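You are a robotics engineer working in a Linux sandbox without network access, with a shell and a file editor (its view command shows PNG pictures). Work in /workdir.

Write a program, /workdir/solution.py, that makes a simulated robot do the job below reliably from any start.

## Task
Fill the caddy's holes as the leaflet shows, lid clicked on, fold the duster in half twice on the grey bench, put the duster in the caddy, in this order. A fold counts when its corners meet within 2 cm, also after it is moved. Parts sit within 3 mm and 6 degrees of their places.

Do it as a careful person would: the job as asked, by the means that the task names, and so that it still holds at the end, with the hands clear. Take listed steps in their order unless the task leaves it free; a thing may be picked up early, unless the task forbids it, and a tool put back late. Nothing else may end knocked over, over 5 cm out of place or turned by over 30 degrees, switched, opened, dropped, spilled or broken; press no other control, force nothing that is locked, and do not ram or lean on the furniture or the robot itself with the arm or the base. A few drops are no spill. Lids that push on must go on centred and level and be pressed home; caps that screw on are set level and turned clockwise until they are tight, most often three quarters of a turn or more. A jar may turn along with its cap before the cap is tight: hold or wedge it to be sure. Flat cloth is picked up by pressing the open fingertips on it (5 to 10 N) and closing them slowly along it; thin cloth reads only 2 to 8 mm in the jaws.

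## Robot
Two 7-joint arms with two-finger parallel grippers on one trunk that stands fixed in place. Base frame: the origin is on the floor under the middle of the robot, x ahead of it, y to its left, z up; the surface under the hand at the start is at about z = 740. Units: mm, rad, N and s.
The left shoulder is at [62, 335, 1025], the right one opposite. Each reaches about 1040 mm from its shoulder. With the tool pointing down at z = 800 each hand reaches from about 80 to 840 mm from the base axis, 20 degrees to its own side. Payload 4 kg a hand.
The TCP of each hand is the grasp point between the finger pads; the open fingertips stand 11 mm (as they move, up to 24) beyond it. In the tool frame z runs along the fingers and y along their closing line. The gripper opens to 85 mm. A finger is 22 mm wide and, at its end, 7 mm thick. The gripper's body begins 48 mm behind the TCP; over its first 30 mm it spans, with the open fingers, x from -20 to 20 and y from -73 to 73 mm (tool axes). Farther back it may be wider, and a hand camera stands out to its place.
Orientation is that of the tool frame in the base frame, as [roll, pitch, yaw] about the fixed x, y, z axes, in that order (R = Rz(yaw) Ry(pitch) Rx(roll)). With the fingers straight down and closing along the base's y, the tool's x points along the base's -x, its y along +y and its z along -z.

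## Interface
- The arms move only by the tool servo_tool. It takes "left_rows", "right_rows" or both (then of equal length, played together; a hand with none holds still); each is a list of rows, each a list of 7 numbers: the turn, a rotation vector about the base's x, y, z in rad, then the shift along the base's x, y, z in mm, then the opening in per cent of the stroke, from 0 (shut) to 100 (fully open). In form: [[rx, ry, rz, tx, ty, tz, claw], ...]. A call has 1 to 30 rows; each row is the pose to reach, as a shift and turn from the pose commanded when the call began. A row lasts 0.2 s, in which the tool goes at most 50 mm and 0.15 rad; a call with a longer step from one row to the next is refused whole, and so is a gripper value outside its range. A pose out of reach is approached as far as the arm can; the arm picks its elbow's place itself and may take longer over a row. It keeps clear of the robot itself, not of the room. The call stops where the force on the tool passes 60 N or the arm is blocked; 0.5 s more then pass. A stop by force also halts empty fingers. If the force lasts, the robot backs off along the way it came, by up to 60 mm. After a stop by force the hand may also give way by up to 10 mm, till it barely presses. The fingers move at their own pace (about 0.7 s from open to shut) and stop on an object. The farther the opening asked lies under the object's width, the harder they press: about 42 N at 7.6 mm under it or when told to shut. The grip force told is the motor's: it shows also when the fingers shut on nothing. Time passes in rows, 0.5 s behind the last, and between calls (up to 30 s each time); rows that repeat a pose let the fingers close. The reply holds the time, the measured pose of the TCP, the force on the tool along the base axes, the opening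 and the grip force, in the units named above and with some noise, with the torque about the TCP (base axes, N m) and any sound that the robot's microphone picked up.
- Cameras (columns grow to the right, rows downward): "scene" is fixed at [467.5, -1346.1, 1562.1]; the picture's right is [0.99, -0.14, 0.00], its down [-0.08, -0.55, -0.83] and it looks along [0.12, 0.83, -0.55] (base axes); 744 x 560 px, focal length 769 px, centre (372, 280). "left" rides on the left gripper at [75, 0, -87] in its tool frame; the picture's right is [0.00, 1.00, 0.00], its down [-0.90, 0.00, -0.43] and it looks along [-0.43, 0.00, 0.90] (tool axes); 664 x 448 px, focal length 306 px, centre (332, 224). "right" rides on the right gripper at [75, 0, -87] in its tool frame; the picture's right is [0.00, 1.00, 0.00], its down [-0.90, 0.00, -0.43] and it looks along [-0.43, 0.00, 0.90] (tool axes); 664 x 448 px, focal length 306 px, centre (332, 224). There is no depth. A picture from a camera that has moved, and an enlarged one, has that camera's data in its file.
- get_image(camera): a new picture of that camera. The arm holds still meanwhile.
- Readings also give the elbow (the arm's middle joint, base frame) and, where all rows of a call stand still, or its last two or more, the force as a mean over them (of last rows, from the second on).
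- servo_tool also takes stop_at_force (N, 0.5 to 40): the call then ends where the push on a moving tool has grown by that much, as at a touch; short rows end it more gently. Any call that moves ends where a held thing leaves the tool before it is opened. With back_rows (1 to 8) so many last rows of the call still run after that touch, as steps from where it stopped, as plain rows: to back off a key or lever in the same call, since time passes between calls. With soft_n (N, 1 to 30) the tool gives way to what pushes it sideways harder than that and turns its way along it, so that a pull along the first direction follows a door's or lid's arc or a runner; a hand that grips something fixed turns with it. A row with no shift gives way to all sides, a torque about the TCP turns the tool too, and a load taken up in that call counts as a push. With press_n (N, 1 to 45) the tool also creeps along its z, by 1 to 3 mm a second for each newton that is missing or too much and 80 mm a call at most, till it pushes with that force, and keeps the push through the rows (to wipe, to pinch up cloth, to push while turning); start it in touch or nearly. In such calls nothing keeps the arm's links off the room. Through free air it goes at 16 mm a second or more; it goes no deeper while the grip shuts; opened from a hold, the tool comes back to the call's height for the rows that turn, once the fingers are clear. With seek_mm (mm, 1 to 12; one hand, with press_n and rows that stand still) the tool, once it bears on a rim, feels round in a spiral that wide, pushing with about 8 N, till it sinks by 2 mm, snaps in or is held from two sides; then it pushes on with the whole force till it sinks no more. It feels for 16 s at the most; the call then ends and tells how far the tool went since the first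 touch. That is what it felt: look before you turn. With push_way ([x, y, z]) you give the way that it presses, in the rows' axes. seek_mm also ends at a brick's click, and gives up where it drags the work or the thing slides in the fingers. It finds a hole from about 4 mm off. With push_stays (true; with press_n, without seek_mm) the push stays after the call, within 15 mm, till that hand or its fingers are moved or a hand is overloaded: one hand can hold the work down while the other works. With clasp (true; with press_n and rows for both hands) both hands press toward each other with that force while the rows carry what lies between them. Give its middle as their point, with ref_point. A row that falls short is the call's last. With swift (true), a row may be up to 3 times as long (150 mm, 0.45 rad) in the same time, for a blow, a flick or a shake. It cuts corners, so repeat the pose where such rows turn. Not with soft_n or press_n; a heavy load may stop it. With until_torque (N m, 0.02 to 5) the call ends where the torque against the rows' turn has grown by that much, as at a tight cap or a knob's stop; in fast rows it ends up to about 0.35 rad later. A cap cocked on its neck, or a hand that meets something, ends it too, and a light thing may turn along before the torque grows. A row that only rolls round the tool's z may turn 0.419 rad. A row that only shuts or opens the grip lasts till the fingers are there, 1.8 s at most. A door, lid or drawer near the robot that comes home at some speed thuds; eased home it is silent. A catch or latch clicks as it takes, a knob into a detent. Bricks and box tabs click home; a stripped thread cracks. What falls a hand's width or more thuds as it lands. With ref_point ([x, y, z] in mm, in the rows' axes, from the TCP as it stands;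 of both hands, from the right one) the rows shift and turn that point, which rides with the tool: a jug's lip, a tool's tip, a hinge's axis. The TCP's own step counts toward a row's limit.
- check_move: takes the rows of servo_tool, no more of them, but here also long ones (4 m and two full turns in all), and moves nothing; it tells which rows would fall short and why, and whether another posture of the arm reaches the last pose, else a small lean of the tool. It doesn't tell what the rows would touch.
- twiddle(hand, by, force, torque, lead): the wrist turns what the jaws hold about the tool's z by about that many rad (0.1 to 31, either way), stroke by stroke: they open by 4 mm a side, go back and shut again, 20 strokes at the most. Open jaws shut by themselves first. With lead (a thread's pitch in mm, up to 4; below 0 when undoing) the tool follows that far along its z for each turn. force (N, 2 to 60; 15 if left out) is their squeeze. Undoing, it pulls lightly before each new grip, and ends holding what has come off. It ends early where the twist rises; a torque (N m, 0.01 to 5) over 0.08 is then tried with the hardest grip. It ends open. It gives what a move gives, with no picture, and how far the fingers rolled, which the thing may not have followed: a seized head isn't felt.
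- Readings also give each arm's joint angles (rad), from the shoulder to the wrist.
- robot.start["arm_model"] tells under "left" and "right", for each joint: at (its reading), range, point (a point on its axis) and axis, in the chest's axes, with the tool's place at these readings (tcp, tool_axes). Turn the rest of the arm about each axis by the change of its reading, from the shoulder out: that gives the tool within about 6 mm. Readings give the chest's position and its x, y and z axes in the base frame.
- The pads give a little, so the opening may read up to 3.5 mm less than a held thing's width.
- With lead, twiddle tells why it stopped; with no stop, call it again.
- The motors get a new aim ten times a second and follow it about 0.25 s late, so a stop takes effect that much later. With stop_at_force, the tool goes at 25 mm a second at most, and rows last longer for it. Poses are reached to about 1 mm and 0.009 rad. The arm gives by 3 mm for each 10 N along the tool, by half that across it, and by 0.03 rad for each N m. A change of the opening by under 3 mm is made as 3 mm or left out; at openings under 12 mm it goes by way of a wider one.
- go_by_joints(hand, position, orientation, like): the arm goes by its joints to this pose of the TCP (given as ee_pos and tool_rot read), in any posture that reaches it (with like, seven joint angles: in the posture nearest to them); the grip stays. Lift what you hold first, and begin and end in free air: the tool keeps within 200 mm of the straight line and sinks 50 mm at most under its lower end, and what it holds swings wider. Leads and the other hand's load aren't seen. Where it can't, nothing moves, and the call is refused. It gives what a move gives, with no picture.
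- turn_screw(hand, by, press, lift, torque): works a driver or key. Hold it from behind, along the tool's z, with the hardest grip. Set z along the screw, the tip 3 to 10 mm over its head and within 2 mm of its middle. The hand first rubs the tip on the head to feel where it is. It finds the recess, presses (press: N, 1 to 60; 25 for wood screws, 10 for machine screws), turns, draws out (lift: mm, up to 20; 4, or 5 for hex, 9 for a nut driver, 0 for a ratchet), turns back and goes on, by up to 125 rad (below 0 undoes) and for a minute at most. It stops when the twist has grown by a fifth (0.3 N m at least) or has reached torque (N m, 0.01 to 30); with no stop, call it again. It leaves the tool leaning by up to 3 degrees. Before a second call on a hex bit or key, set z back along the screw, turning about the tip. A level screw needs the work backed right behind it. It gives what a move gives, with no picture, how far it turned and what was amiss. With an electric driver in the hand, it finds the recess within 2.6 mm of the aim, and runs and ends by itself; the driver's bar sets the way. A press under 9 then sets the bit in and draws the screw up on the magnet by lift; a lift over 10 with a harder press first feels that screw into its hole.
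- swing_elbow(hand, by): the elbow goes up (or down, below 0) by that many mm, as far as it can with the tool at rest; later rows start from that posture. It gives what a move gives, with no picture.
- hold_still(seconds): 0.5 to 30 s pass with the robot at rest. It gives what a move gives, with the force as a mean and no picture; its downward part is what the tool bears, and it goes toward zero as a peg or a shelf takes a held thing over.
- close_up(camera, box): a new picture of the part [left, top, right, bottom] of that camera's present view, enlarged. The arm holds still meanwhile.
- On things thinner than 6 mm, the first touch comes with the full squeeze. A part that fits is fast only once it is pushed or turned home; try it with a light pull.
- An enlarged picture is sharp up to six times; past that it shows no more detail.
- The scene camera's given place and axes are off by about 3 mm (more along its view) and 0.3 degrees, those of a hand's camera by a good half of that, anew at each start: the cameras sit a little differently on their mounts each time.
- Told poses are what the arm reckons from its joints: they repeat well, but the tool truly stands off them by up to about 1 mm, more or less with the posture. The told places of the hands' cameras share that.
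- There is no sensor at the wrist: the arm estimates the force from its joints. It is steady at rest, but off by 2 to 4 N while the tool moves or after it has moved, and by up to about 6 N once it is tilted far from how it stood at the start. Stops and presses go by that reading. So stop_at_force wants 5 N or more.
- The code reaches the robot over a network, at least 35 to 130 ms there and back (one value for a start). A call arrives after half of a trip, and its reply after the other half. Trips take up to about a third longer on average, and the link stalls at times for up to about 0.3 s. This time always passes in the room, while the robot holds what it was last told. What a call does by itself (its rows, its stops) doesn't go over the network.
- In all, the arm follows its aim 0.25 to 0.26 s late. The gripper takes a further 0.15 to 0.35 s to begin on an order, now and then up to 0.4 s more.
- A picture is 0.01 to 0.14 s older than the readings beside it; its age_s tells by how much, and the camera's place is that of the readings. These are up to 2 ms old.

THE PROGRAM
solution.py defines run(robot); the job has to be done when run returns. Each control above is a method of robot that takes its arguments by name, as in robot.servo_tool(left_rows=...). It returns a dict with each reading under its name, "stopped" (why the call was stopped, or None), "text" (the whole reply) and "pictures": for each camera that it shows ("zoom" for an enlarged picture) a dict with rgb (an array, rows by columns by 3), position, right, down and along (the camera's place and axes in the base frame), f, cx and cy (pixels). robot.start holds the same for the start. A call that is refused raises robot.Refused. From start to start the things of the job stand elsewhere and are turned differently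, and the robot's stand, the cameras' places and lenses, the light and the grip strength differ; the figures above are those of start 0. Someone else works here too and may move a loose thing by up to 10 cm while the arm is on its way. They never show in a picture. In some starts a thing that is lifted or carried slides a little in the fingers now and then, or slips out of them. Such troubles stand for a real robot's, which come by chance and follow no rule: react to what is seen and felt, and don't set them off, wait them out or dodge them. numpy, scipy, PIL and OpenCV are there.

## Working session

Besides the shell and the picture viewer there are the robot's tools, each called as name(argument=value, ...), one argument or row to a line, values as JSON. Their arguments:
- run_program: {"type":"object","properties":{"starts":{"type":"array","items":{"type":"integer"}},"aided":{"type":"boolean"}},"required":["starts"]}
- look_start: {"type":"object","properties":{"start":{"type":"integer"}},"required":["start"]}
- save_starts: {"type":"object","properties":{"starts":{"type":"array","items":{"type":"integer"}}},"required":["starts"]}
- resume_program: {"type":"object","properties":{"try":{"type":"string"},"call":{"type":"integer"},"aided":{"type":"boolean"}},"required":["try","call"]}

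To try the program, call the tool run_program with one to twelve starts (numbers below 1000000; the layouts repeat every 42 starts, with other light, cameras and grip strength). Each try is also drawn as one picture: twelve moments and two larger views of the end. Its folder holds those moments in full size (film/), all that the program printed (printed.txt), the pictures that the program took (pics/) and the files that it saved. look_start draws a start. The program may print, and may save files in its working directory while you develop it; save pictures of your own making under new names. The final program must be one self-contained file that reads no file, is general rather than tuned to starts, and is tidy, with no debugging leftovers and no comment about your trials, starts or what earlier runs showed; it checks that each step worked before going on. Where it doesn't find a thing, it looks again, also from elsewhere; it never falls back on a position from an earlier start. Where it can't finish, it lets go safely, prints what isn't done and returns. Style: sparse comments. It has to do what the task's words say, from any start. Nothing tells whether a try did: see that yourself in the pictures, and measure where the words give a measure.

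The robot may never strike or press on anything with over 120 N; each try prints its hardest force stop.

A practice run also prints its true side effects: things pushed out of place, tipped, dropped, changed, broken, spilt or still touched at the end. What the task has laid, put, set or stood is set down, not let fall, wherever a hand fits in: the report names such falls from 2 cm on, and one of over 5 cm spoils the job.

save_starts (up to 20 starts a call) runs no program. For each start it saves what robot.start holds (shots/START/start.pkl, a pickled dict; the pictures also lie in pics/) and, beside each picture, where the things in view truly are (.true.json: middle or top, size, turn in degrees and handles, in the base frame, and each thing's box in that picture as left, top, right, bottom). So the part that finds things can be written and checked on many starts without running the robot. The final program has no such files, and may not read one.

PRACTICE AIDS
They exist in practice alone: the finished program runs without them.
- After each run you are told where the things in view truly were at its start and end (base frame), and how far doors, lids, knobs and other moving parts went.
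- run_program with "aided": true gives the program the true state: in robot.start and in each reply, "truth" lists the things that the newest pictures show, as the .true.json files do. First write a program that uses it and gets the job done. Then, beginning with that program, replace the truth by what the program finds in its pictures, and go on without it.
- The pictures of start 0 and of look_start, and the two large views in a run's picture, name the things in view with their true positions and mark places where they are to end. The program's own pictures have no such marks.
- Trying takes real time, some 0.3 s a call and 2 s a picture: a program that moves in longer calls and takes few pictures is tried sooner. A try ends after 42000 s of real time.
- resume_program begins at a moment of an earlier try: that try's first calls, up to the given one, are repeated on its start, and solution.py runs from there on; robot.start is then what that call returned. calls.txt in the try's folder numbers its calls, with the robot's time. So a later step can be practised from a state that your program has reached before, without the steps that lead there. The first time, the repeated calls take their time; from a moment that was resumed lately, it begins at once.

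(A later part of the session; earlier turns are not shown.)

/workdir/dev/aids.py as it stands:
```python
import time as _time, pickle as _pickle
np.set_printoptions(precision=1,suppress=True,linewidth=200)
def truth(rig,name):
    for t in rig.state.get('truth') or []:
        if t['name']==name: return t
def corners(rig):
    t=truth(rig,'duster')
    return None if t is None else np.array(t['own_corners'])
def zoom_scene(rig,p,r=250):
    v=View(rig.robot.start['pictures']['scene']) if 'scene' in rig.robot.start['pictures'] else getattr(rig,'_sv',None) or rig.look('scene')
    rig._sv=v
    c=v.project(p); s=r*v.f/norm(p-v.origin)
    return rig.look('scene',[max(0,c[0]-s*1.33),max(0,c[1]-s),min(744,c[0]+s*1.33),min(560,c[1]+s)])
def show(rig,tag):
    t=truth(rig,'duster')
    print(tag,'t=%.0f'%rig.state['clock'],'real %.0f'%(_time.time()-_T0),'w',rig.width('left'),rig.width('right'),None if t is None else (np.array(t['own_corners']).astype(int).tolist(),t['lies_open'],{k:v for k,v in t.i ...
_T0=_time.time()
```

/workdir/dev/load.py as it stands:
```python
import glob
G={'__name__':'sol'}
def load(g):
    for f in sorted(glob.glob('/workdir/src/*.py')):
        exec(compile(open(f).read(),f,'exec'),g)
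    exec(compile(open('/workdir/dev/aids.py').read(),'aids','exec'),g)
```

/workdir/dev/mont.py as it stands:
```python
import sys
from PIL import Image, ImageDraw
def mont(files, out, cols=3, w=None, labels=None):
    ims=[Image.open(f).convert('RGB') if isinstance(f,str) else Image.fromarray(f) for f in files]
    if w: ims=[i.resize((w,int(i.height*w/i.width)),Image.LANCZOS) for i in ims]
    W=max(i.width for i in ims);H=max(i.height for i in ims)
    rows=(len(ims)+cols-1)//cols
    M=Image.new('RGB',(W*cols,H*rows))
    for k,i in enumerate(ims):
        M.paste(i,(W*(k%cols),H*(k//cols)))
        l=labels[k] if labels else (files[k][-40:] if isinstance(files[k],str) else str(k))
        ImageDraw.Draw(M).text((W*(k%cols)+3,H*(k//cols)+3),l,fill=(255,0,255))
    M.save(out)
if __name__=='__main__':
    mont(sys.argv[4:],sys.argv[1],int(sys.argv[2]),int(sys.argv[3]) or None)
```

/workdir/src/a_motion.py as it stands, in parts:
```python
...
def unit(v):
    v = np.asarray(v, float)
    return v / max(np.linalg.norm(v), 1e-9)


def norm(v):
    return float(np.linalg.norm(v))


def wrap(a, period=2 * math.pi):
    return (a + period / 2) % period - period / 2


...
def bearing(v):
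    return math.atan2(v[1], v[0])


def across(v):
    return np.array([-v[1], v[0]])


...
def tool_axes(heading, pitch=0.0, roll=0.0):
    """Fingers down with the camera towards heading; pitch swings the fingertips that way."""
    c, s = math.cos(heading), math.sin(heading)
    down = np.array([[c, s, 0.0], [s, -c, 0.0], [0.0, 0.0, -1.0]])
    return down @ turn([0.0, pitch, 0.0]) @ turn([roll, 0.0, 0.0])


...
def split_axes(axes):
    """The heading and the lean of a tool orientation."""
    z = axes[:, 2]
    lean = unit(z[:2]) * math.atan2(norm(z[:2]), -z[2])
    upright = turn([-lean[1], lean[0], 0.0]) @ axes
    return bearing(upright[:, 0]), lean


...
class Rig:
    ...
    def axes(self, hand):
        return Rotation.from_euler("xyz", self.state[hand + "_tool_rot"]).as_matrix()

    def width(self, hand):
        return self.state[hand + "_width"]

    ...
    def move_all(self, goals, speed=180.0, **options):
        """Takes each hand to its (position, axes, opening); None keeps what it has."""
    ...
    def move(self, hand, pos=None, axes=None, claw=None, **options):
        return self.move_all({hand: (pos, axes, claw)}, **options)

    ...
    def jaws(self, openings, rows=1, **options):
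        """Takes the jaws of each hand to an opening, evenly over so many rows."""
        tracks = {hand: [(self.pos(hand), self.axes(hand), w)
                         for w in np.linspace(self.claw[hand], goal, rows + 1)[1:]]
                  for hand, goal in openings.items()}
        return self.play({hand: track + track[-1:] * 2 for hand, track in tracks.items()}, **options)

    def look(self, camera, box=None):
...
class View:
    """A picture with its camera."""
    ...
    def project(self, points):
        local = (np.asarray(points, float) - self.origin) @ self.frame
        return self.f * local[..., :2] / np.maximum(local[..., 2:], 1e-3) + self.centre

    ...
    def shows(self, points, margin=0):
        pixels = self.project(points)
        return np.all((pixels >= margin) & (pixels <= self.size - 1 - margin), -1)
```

View /workdir/tmp/m.png

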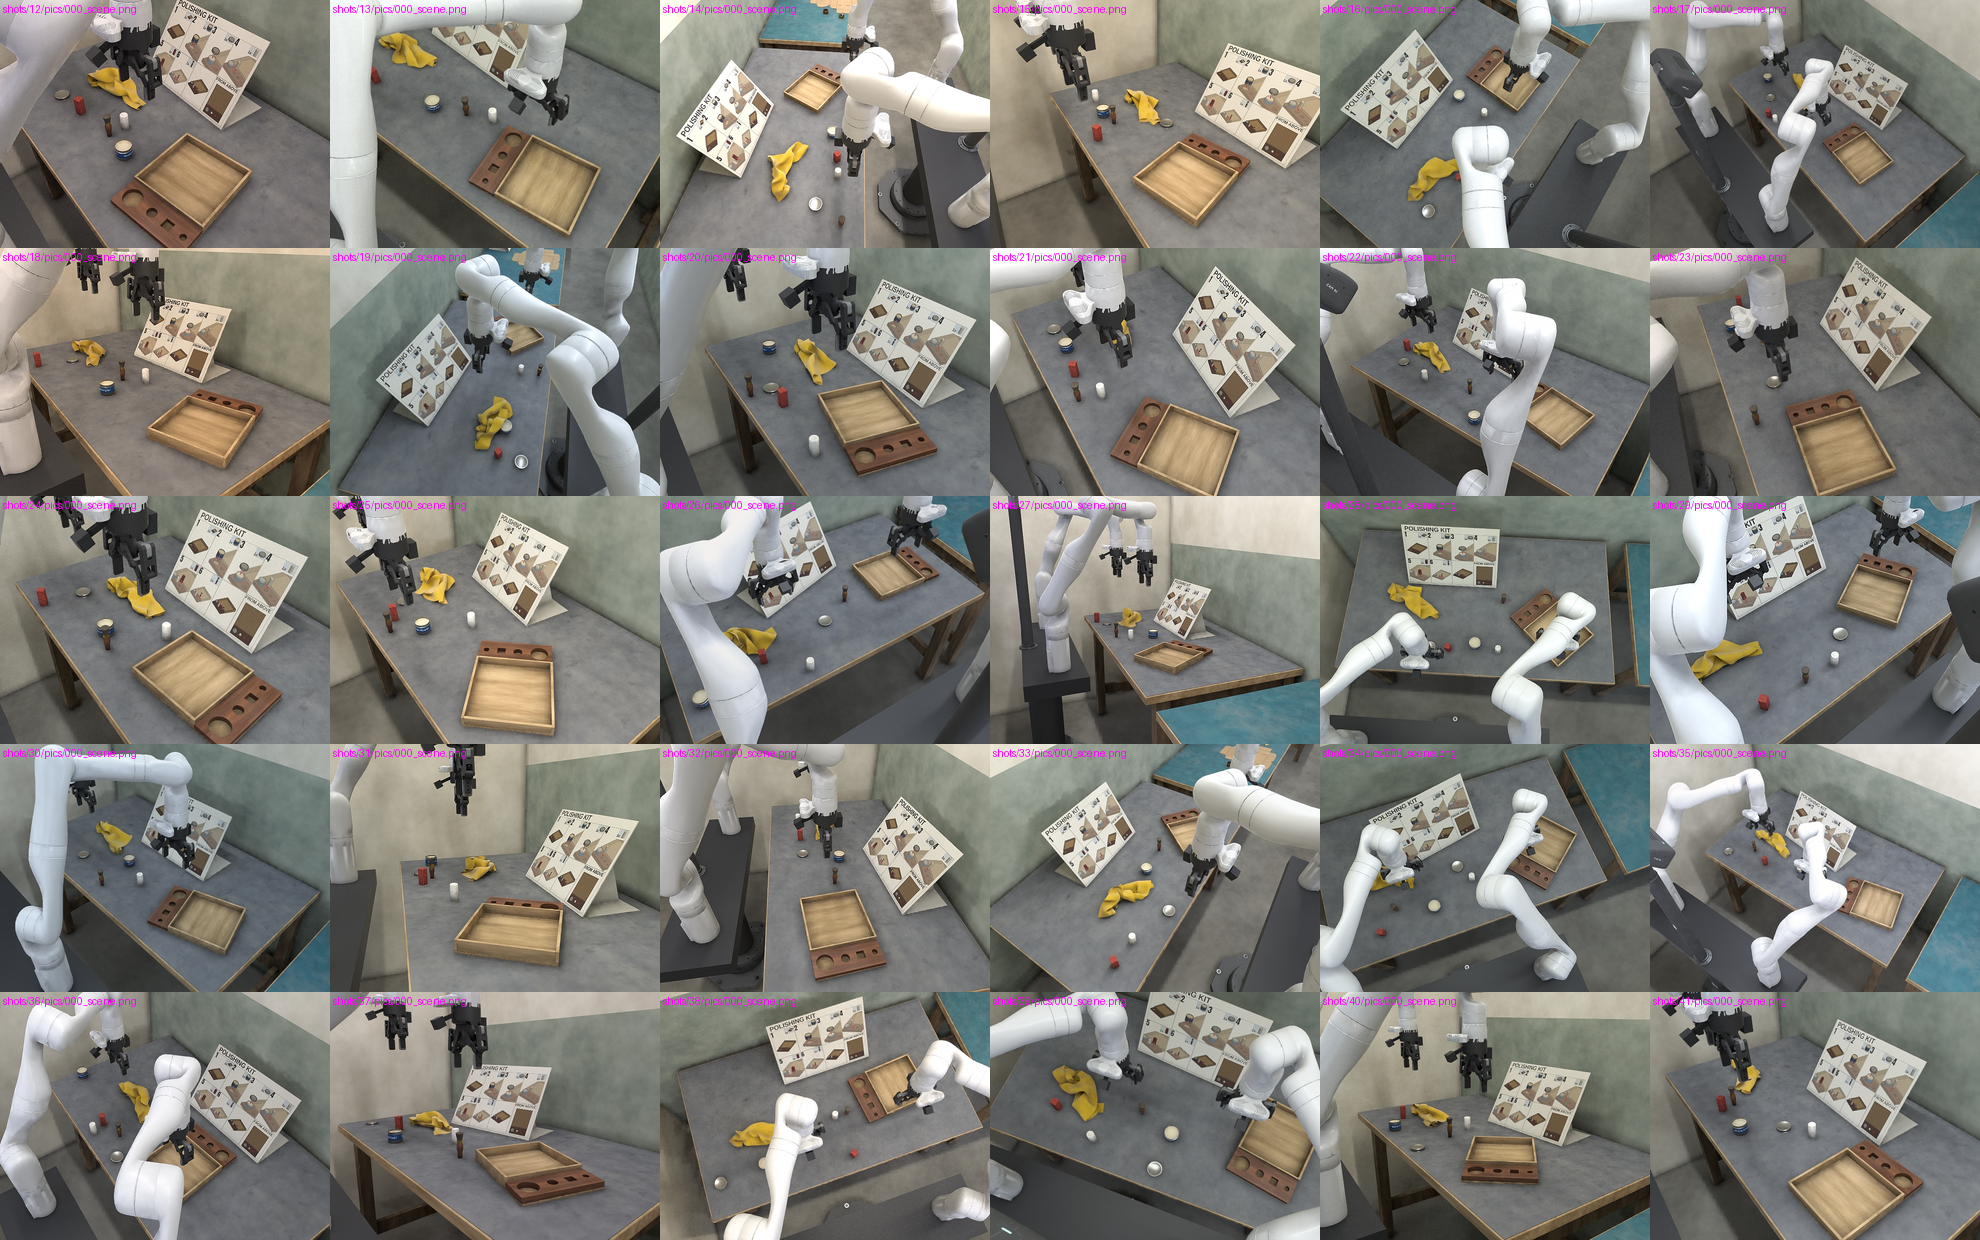

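```bash
cd /workdir && cat > solution.py <<'E'
import sys; sys.path.insert(0,'/workdir/dev')
import load; load.load(globals())
def run(robot):
    rig=Rig(robot); t0=_time.time()
    T={t['name']:t for t in robot.start['truth']}
    log=[]
    def snap(tag,h,box=None):
        v=rig.look(h,box); log.append((tag,h,v.__dict__,rig.pos(h),rig.axes(h),rig.width(h)))
    R=tool_axes(0,0.445)
    r=rig.move_all({'left':([380,330,1150],R,None),'right':([380,-330,1150],R,None)})
    print(r['stopped'],rig.pos('left'),rig.pos('right'),r['left_joint angles'],r['right_joint angles'])
    for h in HANDS: snap('s1',h); snap('fingers',h,[150,200,514,445])
    for n in ['blue polish can','can lid','white lime stick','red rouge bar','dabbing brush']:
        t=T[n]; p=at(t['centre'],t['foot_top_z'][1]+45)
        h='left' if p[1]>0 else 'right'
        R=tool_axes(bearing(p-SHOULDER[h]))
        rig.move(h,at(p,930),R); rig.move(h,p,R); snap(n,h); snap(n+' z',h,[232,130,432,330])
        rig.move(h,at(p,930),R)
        Rs=tool_axes(bearing(p-SHOULDER[h]),1.0)
        rig.move(h,at(p[:2]-110*unit((p-SHOULDER[h])[:2]),870),Rs); 
        v=rig.look(h); c=v.project(t['centre']); snap(n+' side',h,[c[0]-100,c[1]-75,c[0]+100,c[1]+75])
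        rig.move(h,[380,330*SIDE[h],1000],tool_axes(0))
    t=T['wooden caddy']; y=math.radians(t['yaw']); b=np.array(t['centre'][:2])-113*across(way(y))
    h='right'; hd=min((y+math.pi/2,y-math.pi/2),key=lambda a:abs(wrap(a)))
    rig.move(h,at(b-40*way(hd),930),tool_axes(hd)); snap('caddy',h)
    rig.move(h,at(b-40*way(hd),830),tool_axes(hd)); snap('caddy',h)
    for w in (60,40,20,0):
        rig.jaws({h:w}); snap('w%d'%w,h)
    _pickle.dump((T,log),open('log.pkl','wb'))
    print(t0,_time.time())
E
```

```text
(no output)
```

run_program(
  starts=[3,5,12,30],
  aided=true,
)

```text
start 3: the program ran to its end; ended at 72 s after 63 calls; force stops 0; side effects: none; picture: runs/007_start3/film.png
truly, at the start (base frame, mm): wooden caddy middle [450.0, -322.0, 757.0], turned -63.0 degrees; blue polish can middle [492.0, 36.0, 761.0], turned -165.0 degrees; white lime stick middle [416.0, 9.0, 768.0], turned -13.0 degrees; red rouge bar middle [379.0, 295.0, 771.0], turned -24.0 degrees; dabbing brush middle [316.0, 66.0, 781.0], turned -57.0 degrees; can lid middle [271.0, 341.0, 745.0], turned -16.0 degrees; duster middle [559.0, 255.0, 759.0], its own corners [[562.0, 352.0, 741.0], [559.0, 275.0, 740.0], [546.0, 114.0, 741.0], [571.0, 152.0, 770.0]], 18% lying open; grey bench top [575.0, -80.0, 740.0], turned -90.0 degrees; caddy top [488.0, -303.0, 746.0], turned -63.0 degrees; leaflet middle [801.0, 1.0, 873.0], turned -90.0 degrees
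truly, at the end (base frame, mm): wooden caddy middle [450.0, -322.0, 757.0], turned -63.0 degrees; blue polish can middle [492.0, 36.0, 761.0], turned -165.0 degrees; white lime stick middle [416.0, 9.0, 768.0], turned -13.0 degrees; red rouge bar middle [379.0, 295.0, 771.0], turned -24.0 degrees; dabbing brush middle [316.0, 66.0, 781.0], turned -57.0 degrees; can lid middle [271.0, 341.0, 745.0], turned -16.0 degrees; duster middle [559.0, 255.0, 759.0], its own corners [[562.0, 352.0, 741.0], [559.0, 275.0, 740.0], [546.0, 114.0, 741.0], [571.0, 152.0, 770.0]], 18% lying open; grey bench top [575.0, -80.0, 740.0], turned -90.0 degrees; caddy top [488.0, -303.0, 746.0], turned -63.0 degrees
None [ 380.   330.3 1149.7] [ 380.6 -329.6 1149.9] [-0.646, -0.34, -0.375, 1.861, -0.26, 1.171, 0.316] [-1.342, -0.504, -0.654, 1.852, -0.593, 1.36, 0.724]
1798935587.7724571 1798935639.0444453

start 5: the program ran to its end; ended at 72 s after 63 calls; force stops 0; side effects: none; picture: runs/007_start5/film.png
truly, at the start (base frame, mm): wooden caddy middle [559.0, -523.0, 757.0], turned 161.0 degrees; blue polish can middle [435.0, -126.0, 761.0], turned 12.0 degrees; white lime stick middle [447.0, -248.0, 768.0], turned 166.0 degrees; red rouge bar middle [406.0, 65.0, 771.0], turned 19.0 degrees; dabbing brush middle [371.0, -206.0, 781.0], turned -175.0 degrees; can lid middle [479.0, -22.0, 745.0], turned -36.0 degrees; duster middle [637.0, 156.0, 760.0], its own corners [[661.0, 252.0, 741.0], [633.0, 172.0, 741.0], [598.0, 20.0, 741.0], [677.0, 135.0, 741.0]], 21% lying open; grey bench top [675.0, -180.0, 740.0], turned -90.0 degrees; caddy top [546.0, -562.0, 746.0], turned 161.0 degrees
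truly, at the end (base frame, mm): wooden caddy middle [559.0, -523.0, 757.0], turned 161.0 degrees; blue polish can middle [435.0, -126.0, 761.0], turned 12.0 degrees; white lime stick middle [447.0, -248.0, 768.0], turned 166.0 degrees; red rouge bar middle [406.0, 65.0, 771.0], turned 19.0 degrees; dabbing brush middle [371.0, -206.0, 781.0], turned -175.0 degrees; can lid middle [479.0, -22.0, 745.0], turned -36.0 degrees; duster middle [637.0, 156.0, 760.0], its own corners [[661.0, 252.0, 741.0], [633.0, 172.0, 741.0], [598.0, 20.0, 741.0], [677.0, 135.0, 741.0]], 21% lying open; caddy top [546.0, -562.0, 746.0], turned 161.0 degrees
None [ 380.1  330.3 1149.9] [ 379.8 -329.9 1150. ] [0.393, -0.33, 0.248, 1.874, 0.152, 1.147, -0.173] [0.826, -0.396, 0.473, 1.883, 0.349, 1.199, -0.405]
1798935588.8453639 1798935640.8452141

start 12: the program ran to its end; ended at 75 s after 63 calls; force stops 0; side effects: none; picture: runs/007_start12/film.png
truly, at the start (base frame, mm): wooden caddy middle [506.0, -410.0, 757.0], turned -80.0 degrees; blue polish can middle [457.0, -204.0, 761.0], turned -56.0 degrees; white lime stick middle [524.0, -107.0, 768.0], turned 125.0 degrees; red rouge bar middle [450.0, 48.0, 771.0], turned 20.0 degrees; dabbing brush middle [466.0, -106.0, 781.0], turned 159.0 degrees; can lid middle [442.0, 174.0, 745.0], turned -17.0 degrees; duster middle [612.0, 96.0, 759.0], its own corners [[605.0, 183.0, 741.0], [619.0, 101.0, 741.0], [616.0, -64.0, 741.0], [657.0, 104.0, 741.0]], 21% lying open; grey bench top [625.0, -180.0, 740.0], turned -90.0 degrees; caddy top [547.0, -403.0, 746.0], turned -80.0 degrees
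truly, at the end (base frame, mm): wooden caddy middle [506.0, -410.0, 757.0], turned -80.0 degrees; blue polish can middle [457.0, -204.0, 761.0], turned -56.0 degrees; white lime stick middle [524.0, -107.0, 768.0], turned 125.0 degrees; red rouge bar middle [450.0, 48.0, 771.0], turned 20.0 degrees; dabbing brush middle [466.0, -106.0, 781.0], turned 159.0 degrees; can lid middle [442.0, 174.0, 745.0], turned -17.0 degrees; duster middle [612.0, 96.0, 759.0], its own corners [[605.0, 183.0, 741.0], [619.0, 101.0, 741.0], [616.0, -64.0, 741.0], [657.0, 104.0, 741.0]], 21% lying open; grey bench top [625.0, -180.0, 740.0], turned -90.0 degrees; caddy top [547.0, -403.0, 746.0], turned -80.0 degrees
None [ 380.1  330.2 1150.3] [ 380.1 -330.4 1149.8] [-0.269, -0.312, -0.161, 1.866, -0.105, 1.14, 0.127] [-2.325, 0.361, -2.583, 1.852, 0.318, 1.176, -0.309]
1798935588.4283814 1798935642.2275414

start 30: the program ran to its end; ended at 79 s after 63 calls; force stops 0; side effects: none; picture: runs/007_start30/film.png
truly, at the start (base frame, mm): wooden caddy middle [592.0, -447.0, 757.0], turned -162.0 degrees; blue polish can middle [618.0, -1.0, 761.0], turned 108.0 degrees; white lime stick middle [565.0, -140.0, 768.0], turned 17.0 degrees; red rouge bar middle [465.0, 362.0, 771.0], turned 79.0 degrees; dabbing brush middle [441.0, -33.0, 781.0], turned -175.0 degrees; can lid middle [502.0, 204.0, 745.0], turned 30.0 degrees; duster middle [689.0, 238.0, 756.0], its own corners [[724.0, 335.0, 741.0], [691.0, 255.0, 741.0], [633.0, 102.0, 741.0], [779.0, 184.0, 741.0]], 24% lying open; grey bench top [725.0, -80.0, 740.0], turned -90.0 degrees; caddy top [604.0, -487.0, 746.0], turned -162.0 degrees
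truly, at the end (base frame, mm): wooden caddy middle [592.0, -447.0, 757.0], turned -162.0 degrees; blue polish can middle [618.0, -1.0, 761.0], turned 108.0 degrees; white lime stick middle [565.0, -140.0, 768.0], turned 17.0 degrees; red rouge bar middle [465.0, 362.0, 771.0], turned 79.0 degrees; dabbing brush middle [441.0, -33.0, 781.0], turned -175.0 degrees; can lid middle [502.0, 204.0, 745.0], turned 30.0 degrees; duster middle [689.0, 238.0, 756.0], its own corners [[724.0, 335.0, 741.0], [691.0, 255.0, 741.0], [633.0, 102.0, 741.0], [779.0, 184.0, 741.0]], 24% lying open; grey bench top [725.0, -80.0, 740.0], turned -90.0 degrees; caddy top [604.0, -487.0, 746.0], turned -162.0 degrees; leaflet middle [870.0, -109.0, 873.0], turned -91.0 degrees
None [ 380.   330.4 1150.3] [ 379.8 -329.4 1150.3] [-0.419, -0.319, -0.25, 1.861, -0.162, 1.15, 0.195] [0.983, -0.431, 0.541, 1.883, 0.426, 1.236, -0.494]
1798935588.0144427 1798935643.2774994
```

```bash
cd /workdir && cat > dev/env.py <<'E'
import sys,pickle,json,glob,os; sys.path.insert(0,'/workdir/dev')
import load; load.load(globals())
from mont import mont
from PIL import Image
def mkview(d):
    v=View.__new__(View); v.__dict__.update(d); return v
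def fileview(png):
    d=json.load(open(png[:-4]+'.json')); d['rgb']=np.array(Image.open(png).convert('RGB')); return View(d)
def true_of(s):
    T={}
    for k in (s%42,s%42+42,s%42+84):
        for f in glob.glob(f'/workdir/shots/{k}/pics/*.true.json'):
            for t in json.load(open(f))['things']: T[t['name']]=t
    return T
E
python3 - <<'E'
import sys; sys.path.insert(0,'dev')
from env import *
T,log=pickle.load(open('runs/007_start30/log.pkl','rb'))
L=[l for l in log if l[0] in('s1','fingers','caddy','w60','w20','w0')]
mont([l[2]['rgb'] for l in L],'tmp/m.png',3,None,[l[0] for l in L])
L=[l for l in log if l[0].endswith(' z') or l[0].endswith('side')]
mont([l[2]['rgb'] for l in L],'tmp/m2.png',4,500,[l[0] for l in L])
print([(l[0],l[2]['rgb'].shape,l[2]['f']) for l in L[:2]])
E
```

```text
[('blue polish can z', (448, 664, 3), 685.4), ('blue polish can side', (448, 664, 3), 913.8)]
```

View /workdir/tmp/m.png

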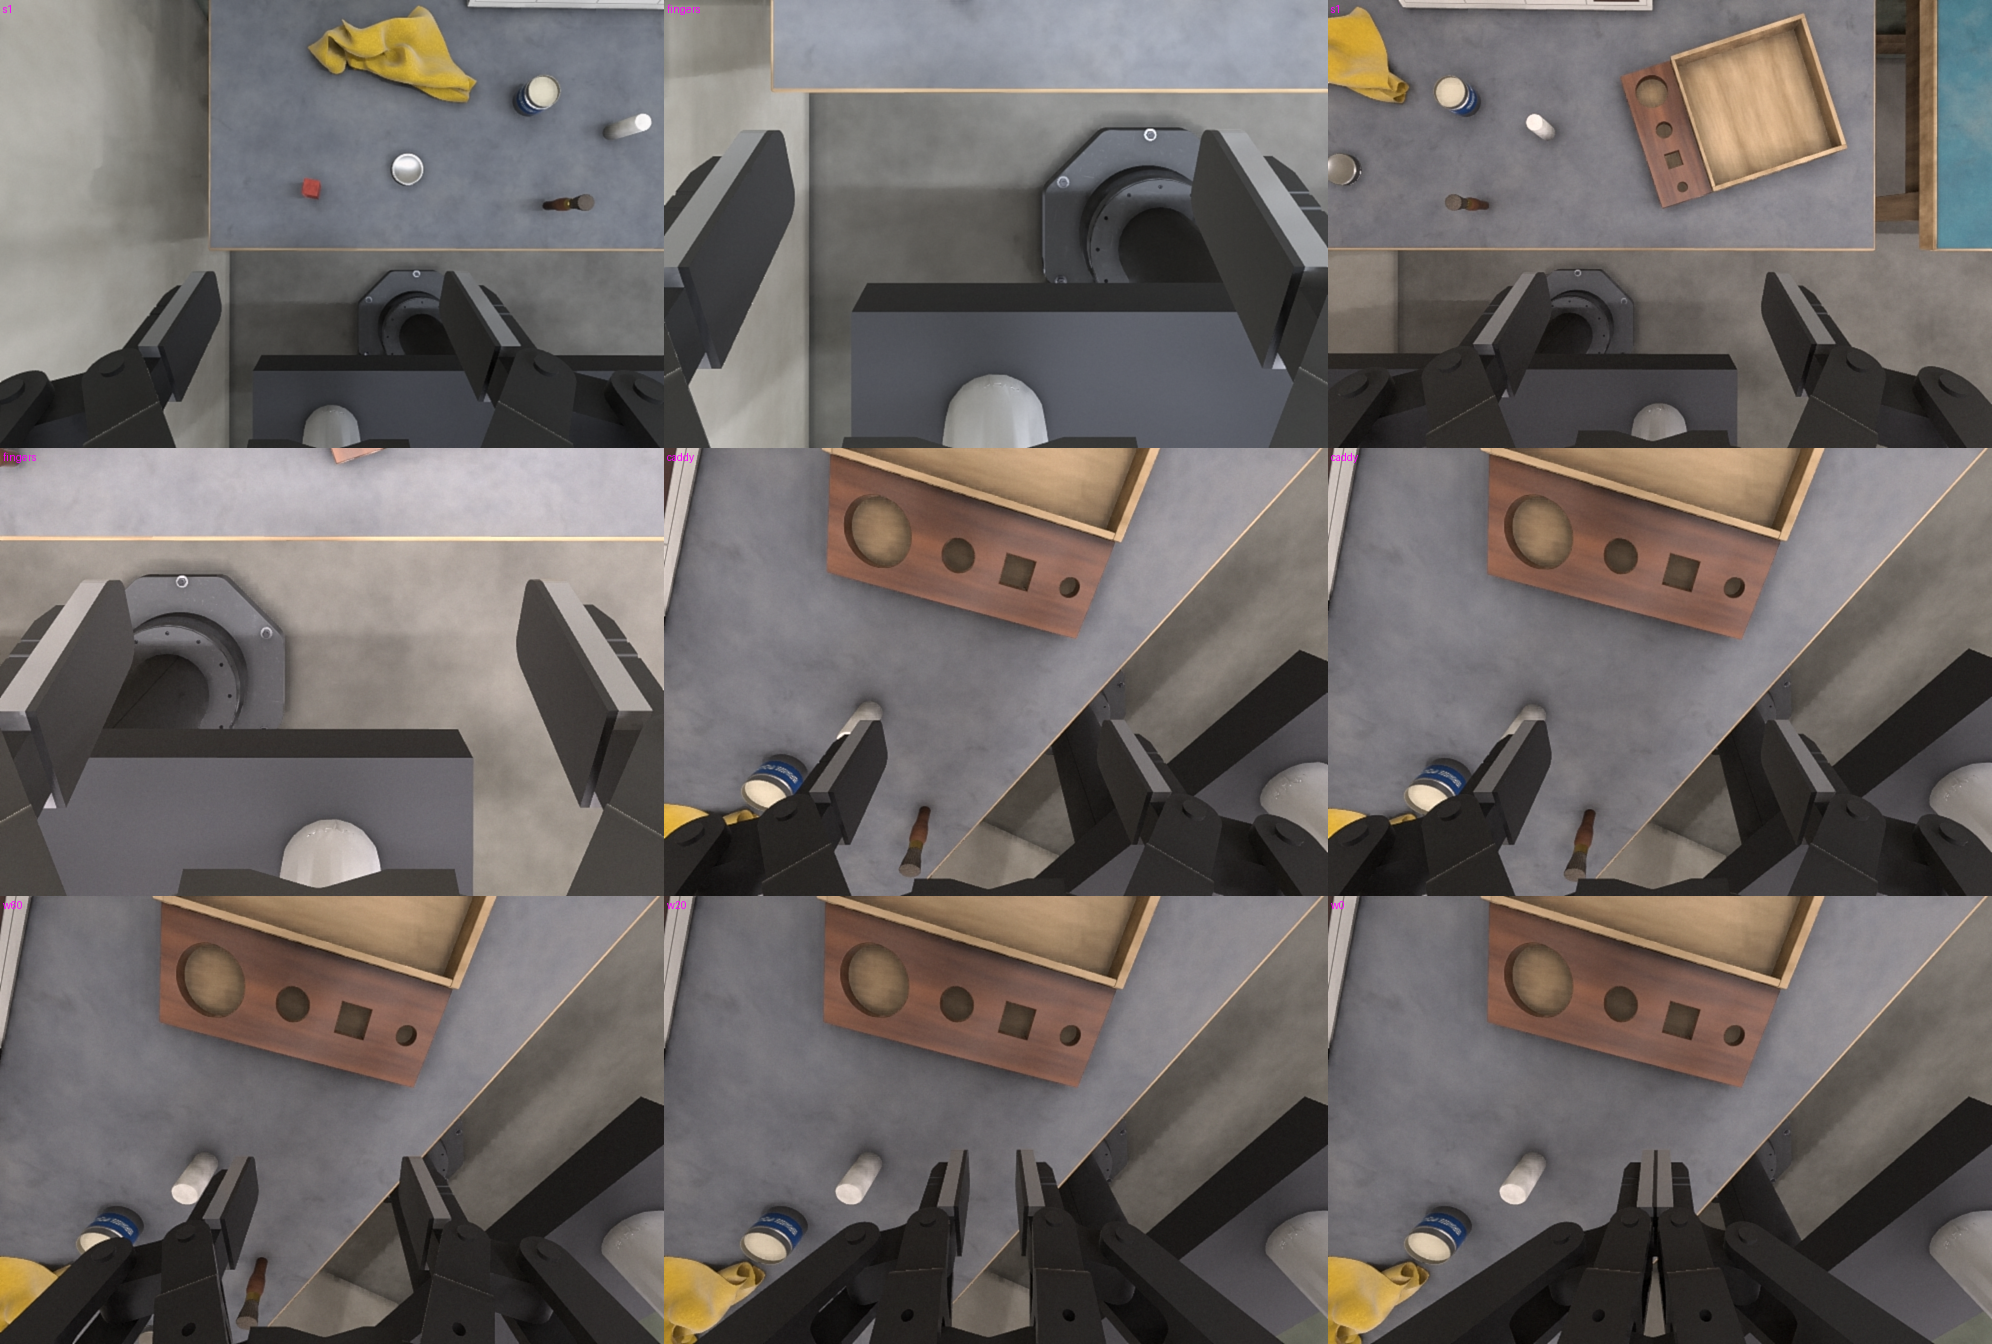

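View /workdir/tmp/m2.png

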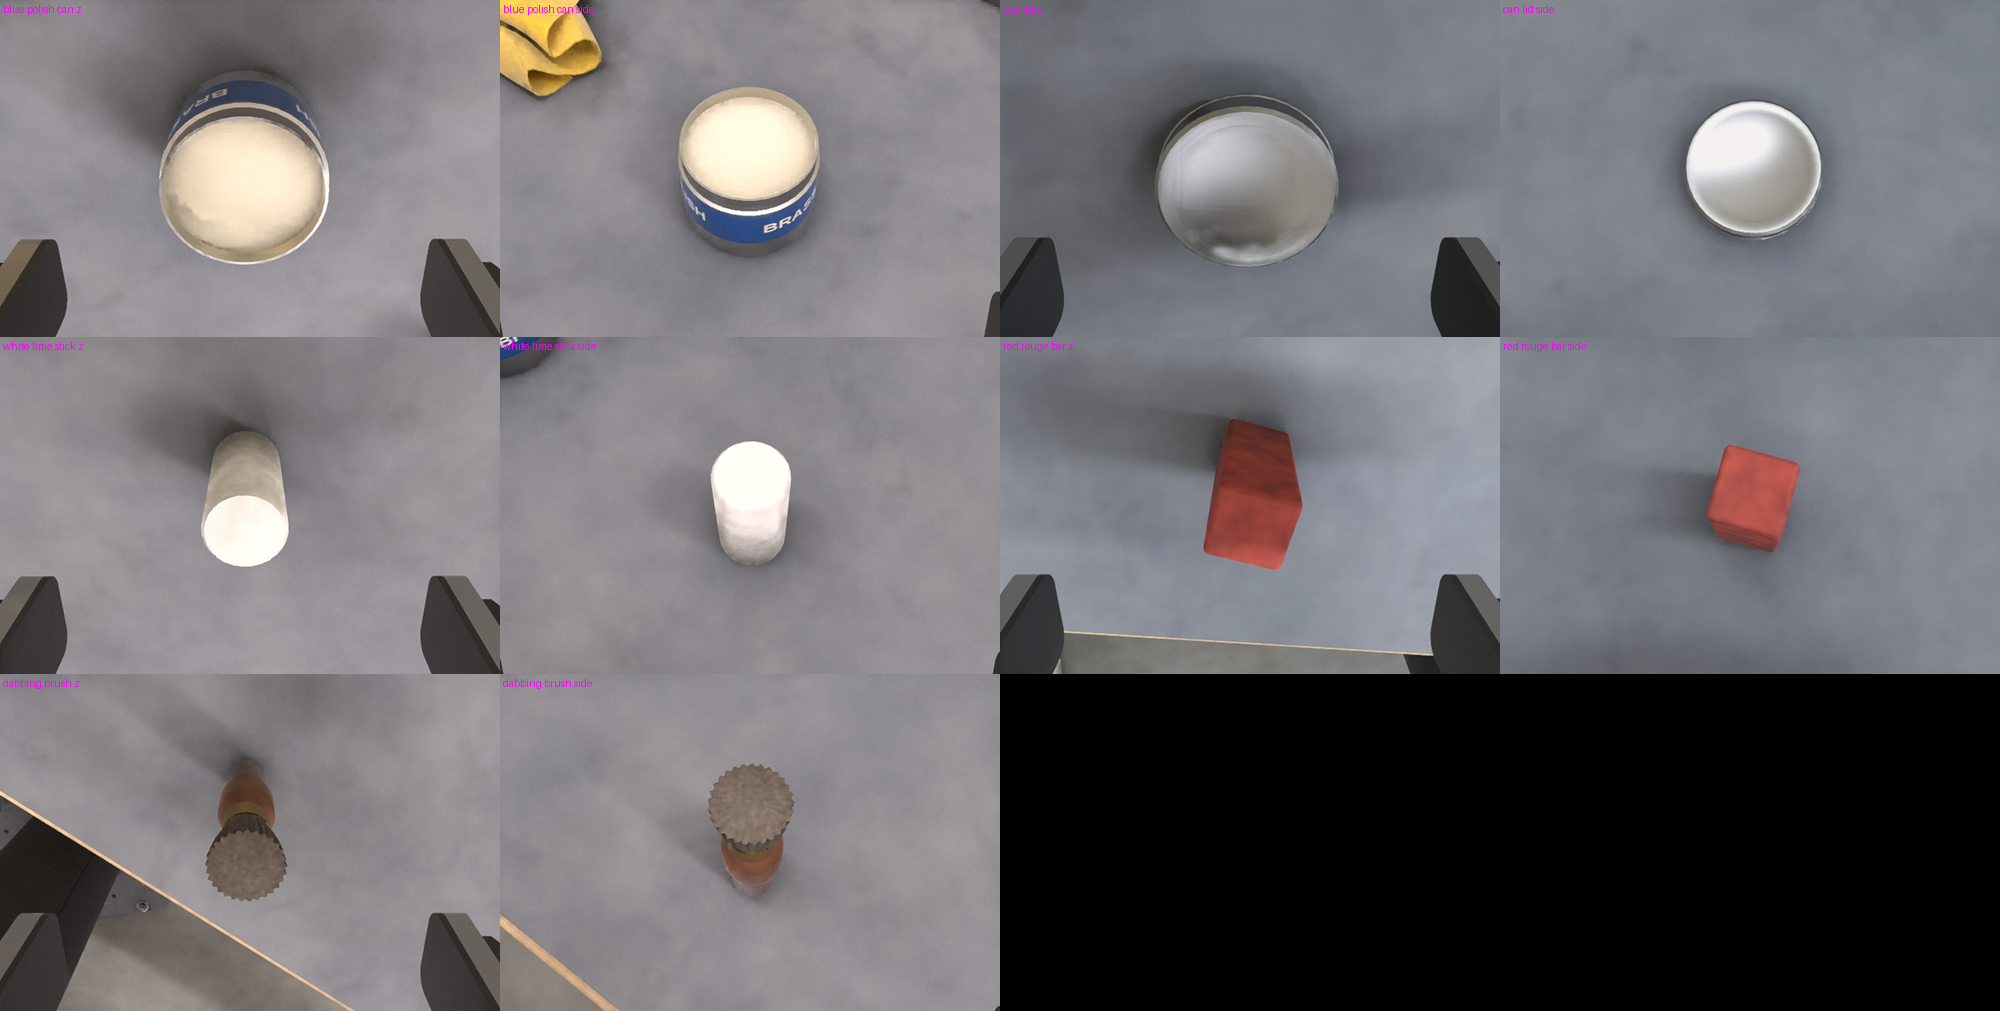

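```bash
cd /workdir && python3 - <<'E'
import sys; sys.path.insert(0,'dev')
from env import *
ims=[]
for s in (3,5,12,30):
    T,log=pickle.load(open(f'runs/007_start{s}/log.pkl','rb'))
    t=T['wooden caddy']; y=math.radians(t['yaw']); c=np.array(t['centre'][:2])
    for l in log:
        if l[0]=='caddy': print(s,l[3],np.degrees(split_axes(l[4])[0]),t['yaw'])
    v=mkview([l for l in log if l[0]=='caddy'][1][2])
    u,w=np.meshgrid(np.arange(-120,120,0.25),np.arange(-60,-160,-0.25))
    P=np.dstack([c[0]+u*math.cos(y)-w*math.sin(y),c[1]+u*math.sin(y)+w*math.cos(y),u*0+762])
    px=v.project(P).astype(np.float32)
    im=cv2.remap(v.rgb,px[...,0],px[...,1],cv2.INTER_CUBIC)
    for k in range(0,960,40): im[:8,k]=(0,255,0); im[::40,k]=(0,255,0)
    ims.append(im)
mont(ims,'tmp/m.png',2)
E
tail -22 runs/007_start30/calls.txt | head -12
```

```text
3 [ 313.7 -391.1  929.9] 27.215684135027146 -63.0
3 [ 312.9 -391.5  829.7] 27.101624167012535 -63.0
5 [ 515.  -411.7  952.7] 46.810331425799255 161.0
5 [ 514.6 -411.7  950.7] 47.32631387780601 161.0
12 [ 355.2 -436.7  930.4] 10.198695431851746 -80.0
12 [ 355.5 -436.3  830.7] 10.198648753328655 -80.0
30 [ 509.3 -309.3  944. ] -56.72261587377354 -162.0
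30 [ 509.3 -309.7  939.3] -57.18118795405617 -162.0
42 55.5 s servo_tool
43 57.9 s servo_tool
44 58.8 s servo_tool
45 58.9 s get_image
46 59.0 s close_up
47 60.1 s servo_tool
48 64.1 s servo_tool
49 64.2 s get_image
50 64.3 s close_up
51 68.6 s servo_tool
52 71.4 s servo_tool
53 71.5 s get_image
```

View /workdir/tmp/m.png

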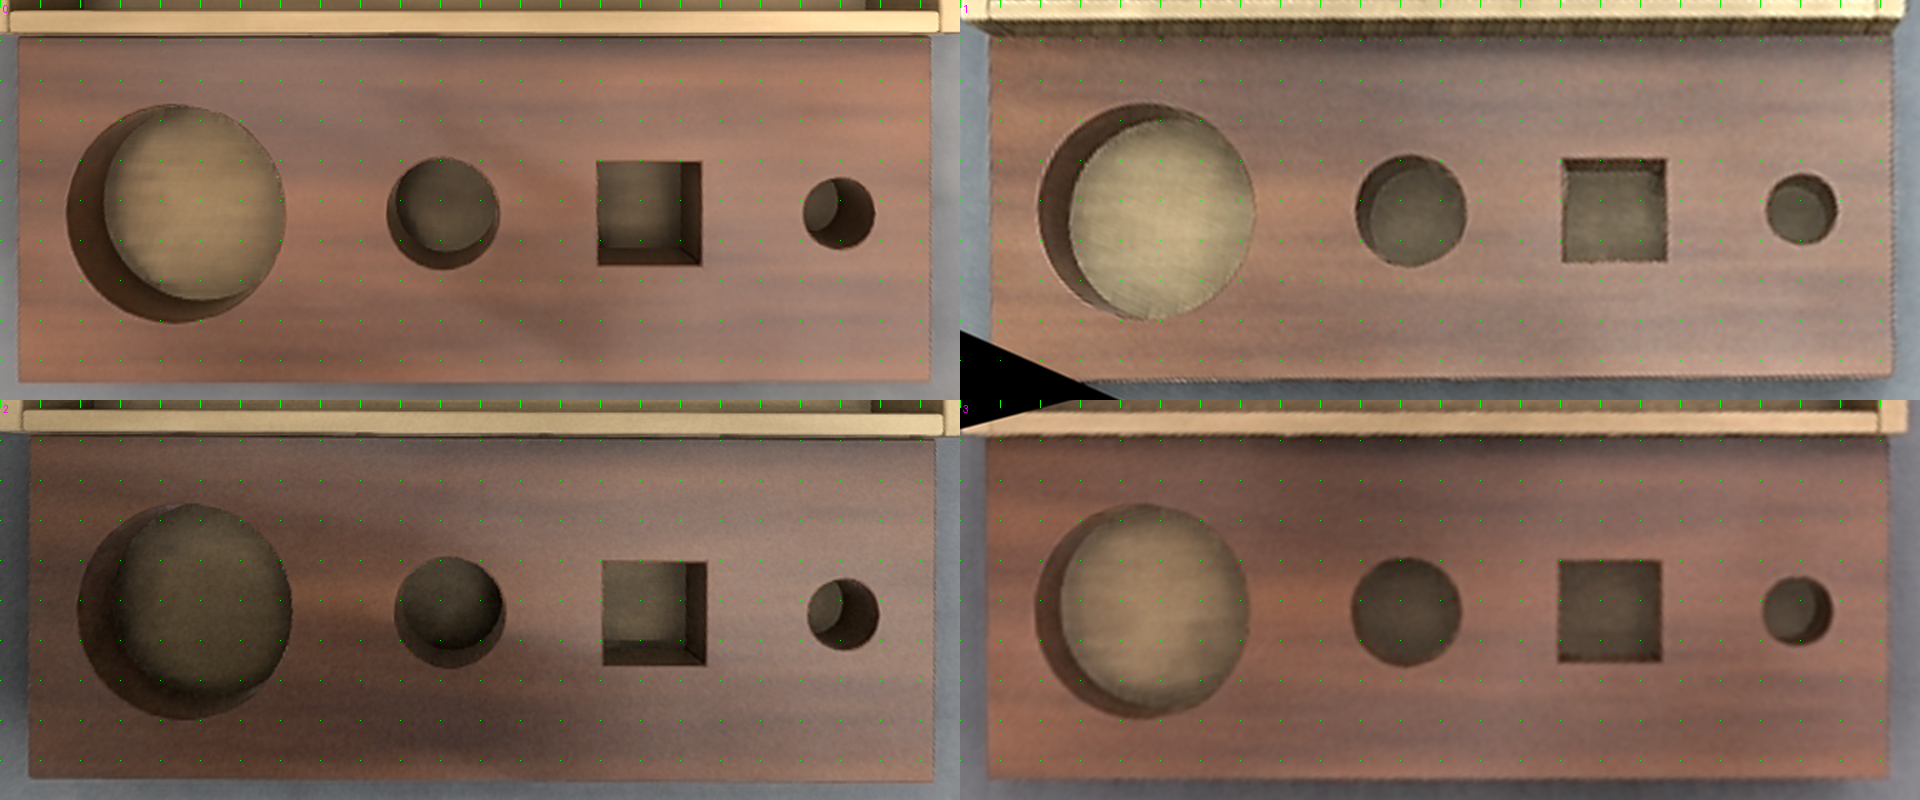

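```bash
cd /workdir
python3 - <<'E'
import sys; sys.path.insert(0,'dev')
from env import *
np.set_printoptions(precision=2,suppress=True)
S={}
def add(k,v,P,ref):
    P=np.atleast_2d(P); px=np.round(v.project(P)).astype(int)[v.shows(P,2)]
    if v.f==306: px=px[px[:,1]<262]
    for x,y in px:
        c=np.log((v.rgb[y,x]+8.)/(ref+8)); S.setdefault(k,[]).append([c[0]-c[1],c[2]-c[1],c[1]])
refs=[]
def doview(v,T):
    b=T['grey bench']['top']; P=np.array([[b[0]+x,b[1]+y,740] for x in range(-340,60,8) for y in range(-600,600,8)])
    px=np.round(v.project(P)).astype(int)[v.shows(P,2)]; px=px[px[:,1]<262]
    if len(px)<30: return
    ref=np.median(v.rgb[px[:,1],px[:,0]],0); refs.append(ref)
    add('bench',v,P[::7],ref)
    g=lambda n,z: at(T[n]['centre'],740+z)
    add('bar top',v,g('red rouge bar',62),ref); add('bar low',v,g('red rouge bar',15),ref)
    add('stick top',v,g('white lime stick',56),ref); add('stick low',v,g('white lime stick',15),ref)
    add('can top',v,g('blue polish can',39),ref)
    d=v.origin-g('blue polish can',22)
    if norm(d[:2])>0.5*d[2]: add('can side',v,g('blue polish can',22)+26*at(unit(d[:2]),0),ref)
    add('brush top',v,g('dabbing brush',83),ref)
    d=v.origin-g('dabbing brush',22)
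    if norm(d[:2])>0.4*d[2]: add('brush mid',v,g('dabbing brush',25),ref)
    add('lid',v,g('can lid',10),ref)
    add('duster',v,g('duster',20),ref)
    t=T['wooden caddy']; y=math.radians(t['yaw']); f=lambda u,w,z: at(np.array(t['centre'][:2])+u*way(y)+w*across(way(y)),z)
    add('block',v,[f(u,w,762) for u in (-35,18,70) for w in (-140,-110,-90)],ref)
    add('tray',v,[f(u,w,746) for u in (-50,0,50) for w in (0,40,80)],ref)
    if 'leaflet' in T:
        t=T['leaflet']; y=math.radians(t['yaw'])
        add('leaflet',v,[at(np.array(t['centre'][:2])+u*way(y)+(-96+134*s)*across(way(y)),740+265*s) for u in (-150,-50,50,150) for s in (0.05,0.4,0.8)],ref)
for s in range(45):
    T=true_of(s)
    for h in HANDS: doview(fileview(f'shots/{s}/pics/000_{h}.png'),T)
for s in (3,5,12,30):
    for l in pickle.load(open(f'runs/007_start{s}/log.pkl','rb'))[1]: doview(mkview(l[2]),true_of(s))
for k,v in S.items():
    q=np.percentile(v,[3,15,50,85,97],axis=0); print('%-10s'%k,len(v),'a',q[:,0],'b',q[:,1],'l',q[:,2])
r=np.log(np.array(refs)+8); print(np.percentile(np.c_[r[:,0]-r[:,1],r[:,2]-r[:,1],np.exp(r[:,1])],[0,5,50,95,100],axis=0))
ims=[]
for s,h in ((0,'right'),(37,'right'),(11,'right')):
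    d=pickle.load(open(f'shots/{s}/start.pkl','rb')); v=View(d['pictures']['scene']); R=Rotation.from_euler('xyz',d[h+'_tool_rot']).as_matrix()
    x,z=np.meshgrid(np.arange(-120,140,0.5),np.arange(-260,40,0.5))
    px=v.project(np.dstack([x,0*x,z])@R.T+d[h+'_ee_pos']).astype(np.float32)
    im=cv2.remap(v.rgb,px[...,0],px[...,1],cv2.INTER_CUBIC); im[::40,::2]=(0,255,0); im[::2,::40]=(0,255,0); im[520]=(255,0,0); im[:,240]=(255,0,0); ims.append(im)
mont(ims,'tmp/m.png',3)
E
```

```text
bench      59624 a [-0.04 -0.02 -0.01  0.14  0.24] b [-0.51 -0.18  0.01  0.04  0.07] l [-0.5  -0.16  0.    0.12  0.33]
bar top    64 a [0.7  0.73 0.74 0.77 0.77] b [-0.18 -0.16 -0.14 -0.12 -0.1 ] l [-0.74 -0.55 -0.43 -0.37 -0.32]
bar low    77 a [0.66 0.7  0.73 0.76 0.77] b [-0.23 -0.16 -0.12 -0.08 -0.05] l [-1.07 -0.97 -0.78 -0.42 -0.33]
stick top  81 a [-0.03 -0.01  0.01  0.04  0.05] b [-0.07 -0.05 -0.02  0.01  0.03] l [0.39 0.49 0.6  0.67 0.72]
stick low  96 a [-0.01  0.01  0.02  0.04  0.05] b [-0.14 -0.07 -0.04 -0.01  0.01] l [0.09 0.16 0.28 0.44 0.62]
can top    83 a [-0.02  0.    0.04  0.06  0.07] b [-0.17 -0.15 -0.12 -0.06 -0.02] l [0.33 0.46 0.54 0.6  0.67]
brush top  71 a [0.06 0.08 0.1  0.11 0.12] b [-0.14 -0.13 -0.11 -0.09 -0.06] l [-0.43 -0.32 -0.24 -0.16 -0.11]
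lid        73 a [-0.01  0.01  0.03  0.04  0.05] b [-0.12 -0.1  -0.06 -0.01  0.03] l [-0.    0.07  0.22  0.45  0.67]
tray       419 a [0.11 0.13 0.15 0.16 0.17] b [-0.28 -0.26 -0.24 -0.22 -0.2 ] l [0.13 0.19 0.27 0.33 0.38]
can side   63 a [-0.57 -0.4  -0.21 -0.08  0.01] b [-0.04  0.1   0.3   0.46  0.54] l [-1.03 -0.91 -0.67 -0.15  0.03]
brush mid  66 a [0.31 0.33 0.35 0.38 0.39] b [-0.3  -0.29 -0.25 -0.21 -0.18] l [-1.06 -0.94 -0.81 -0.68 -0.6 ]
duster     34 a [0.1  0.16 0.2  0.22 0.24] b [-1.14 -1.08 -0.99 -0.74 -0.5 ] l [-0.34 -0.17  0.11  0.33  0.42]
block      555 a [0.1  0.16 0.24 0.3  0.33] b [-0.25 -0.19 -0.13 -0.06  0.  ] l [-0.41 -0.32 -0.17 -0.05  0.04]
leaflet    11 a [-0.03 -0.01  0.02  0.02  0.17] b [-0.07 -0.04 -0.03 -0.01 -0.01] l [-0.33  0.38  0.44  0.5   0.54]
[[ -0.08  -0.12 109.  ]
 [ -0.05  -0.08 116.  ]
 [ -0.01   0.   138.5 ]
 [  0.07   0.06 176.65]
 [  0.14   0.08 214.  ]]
```

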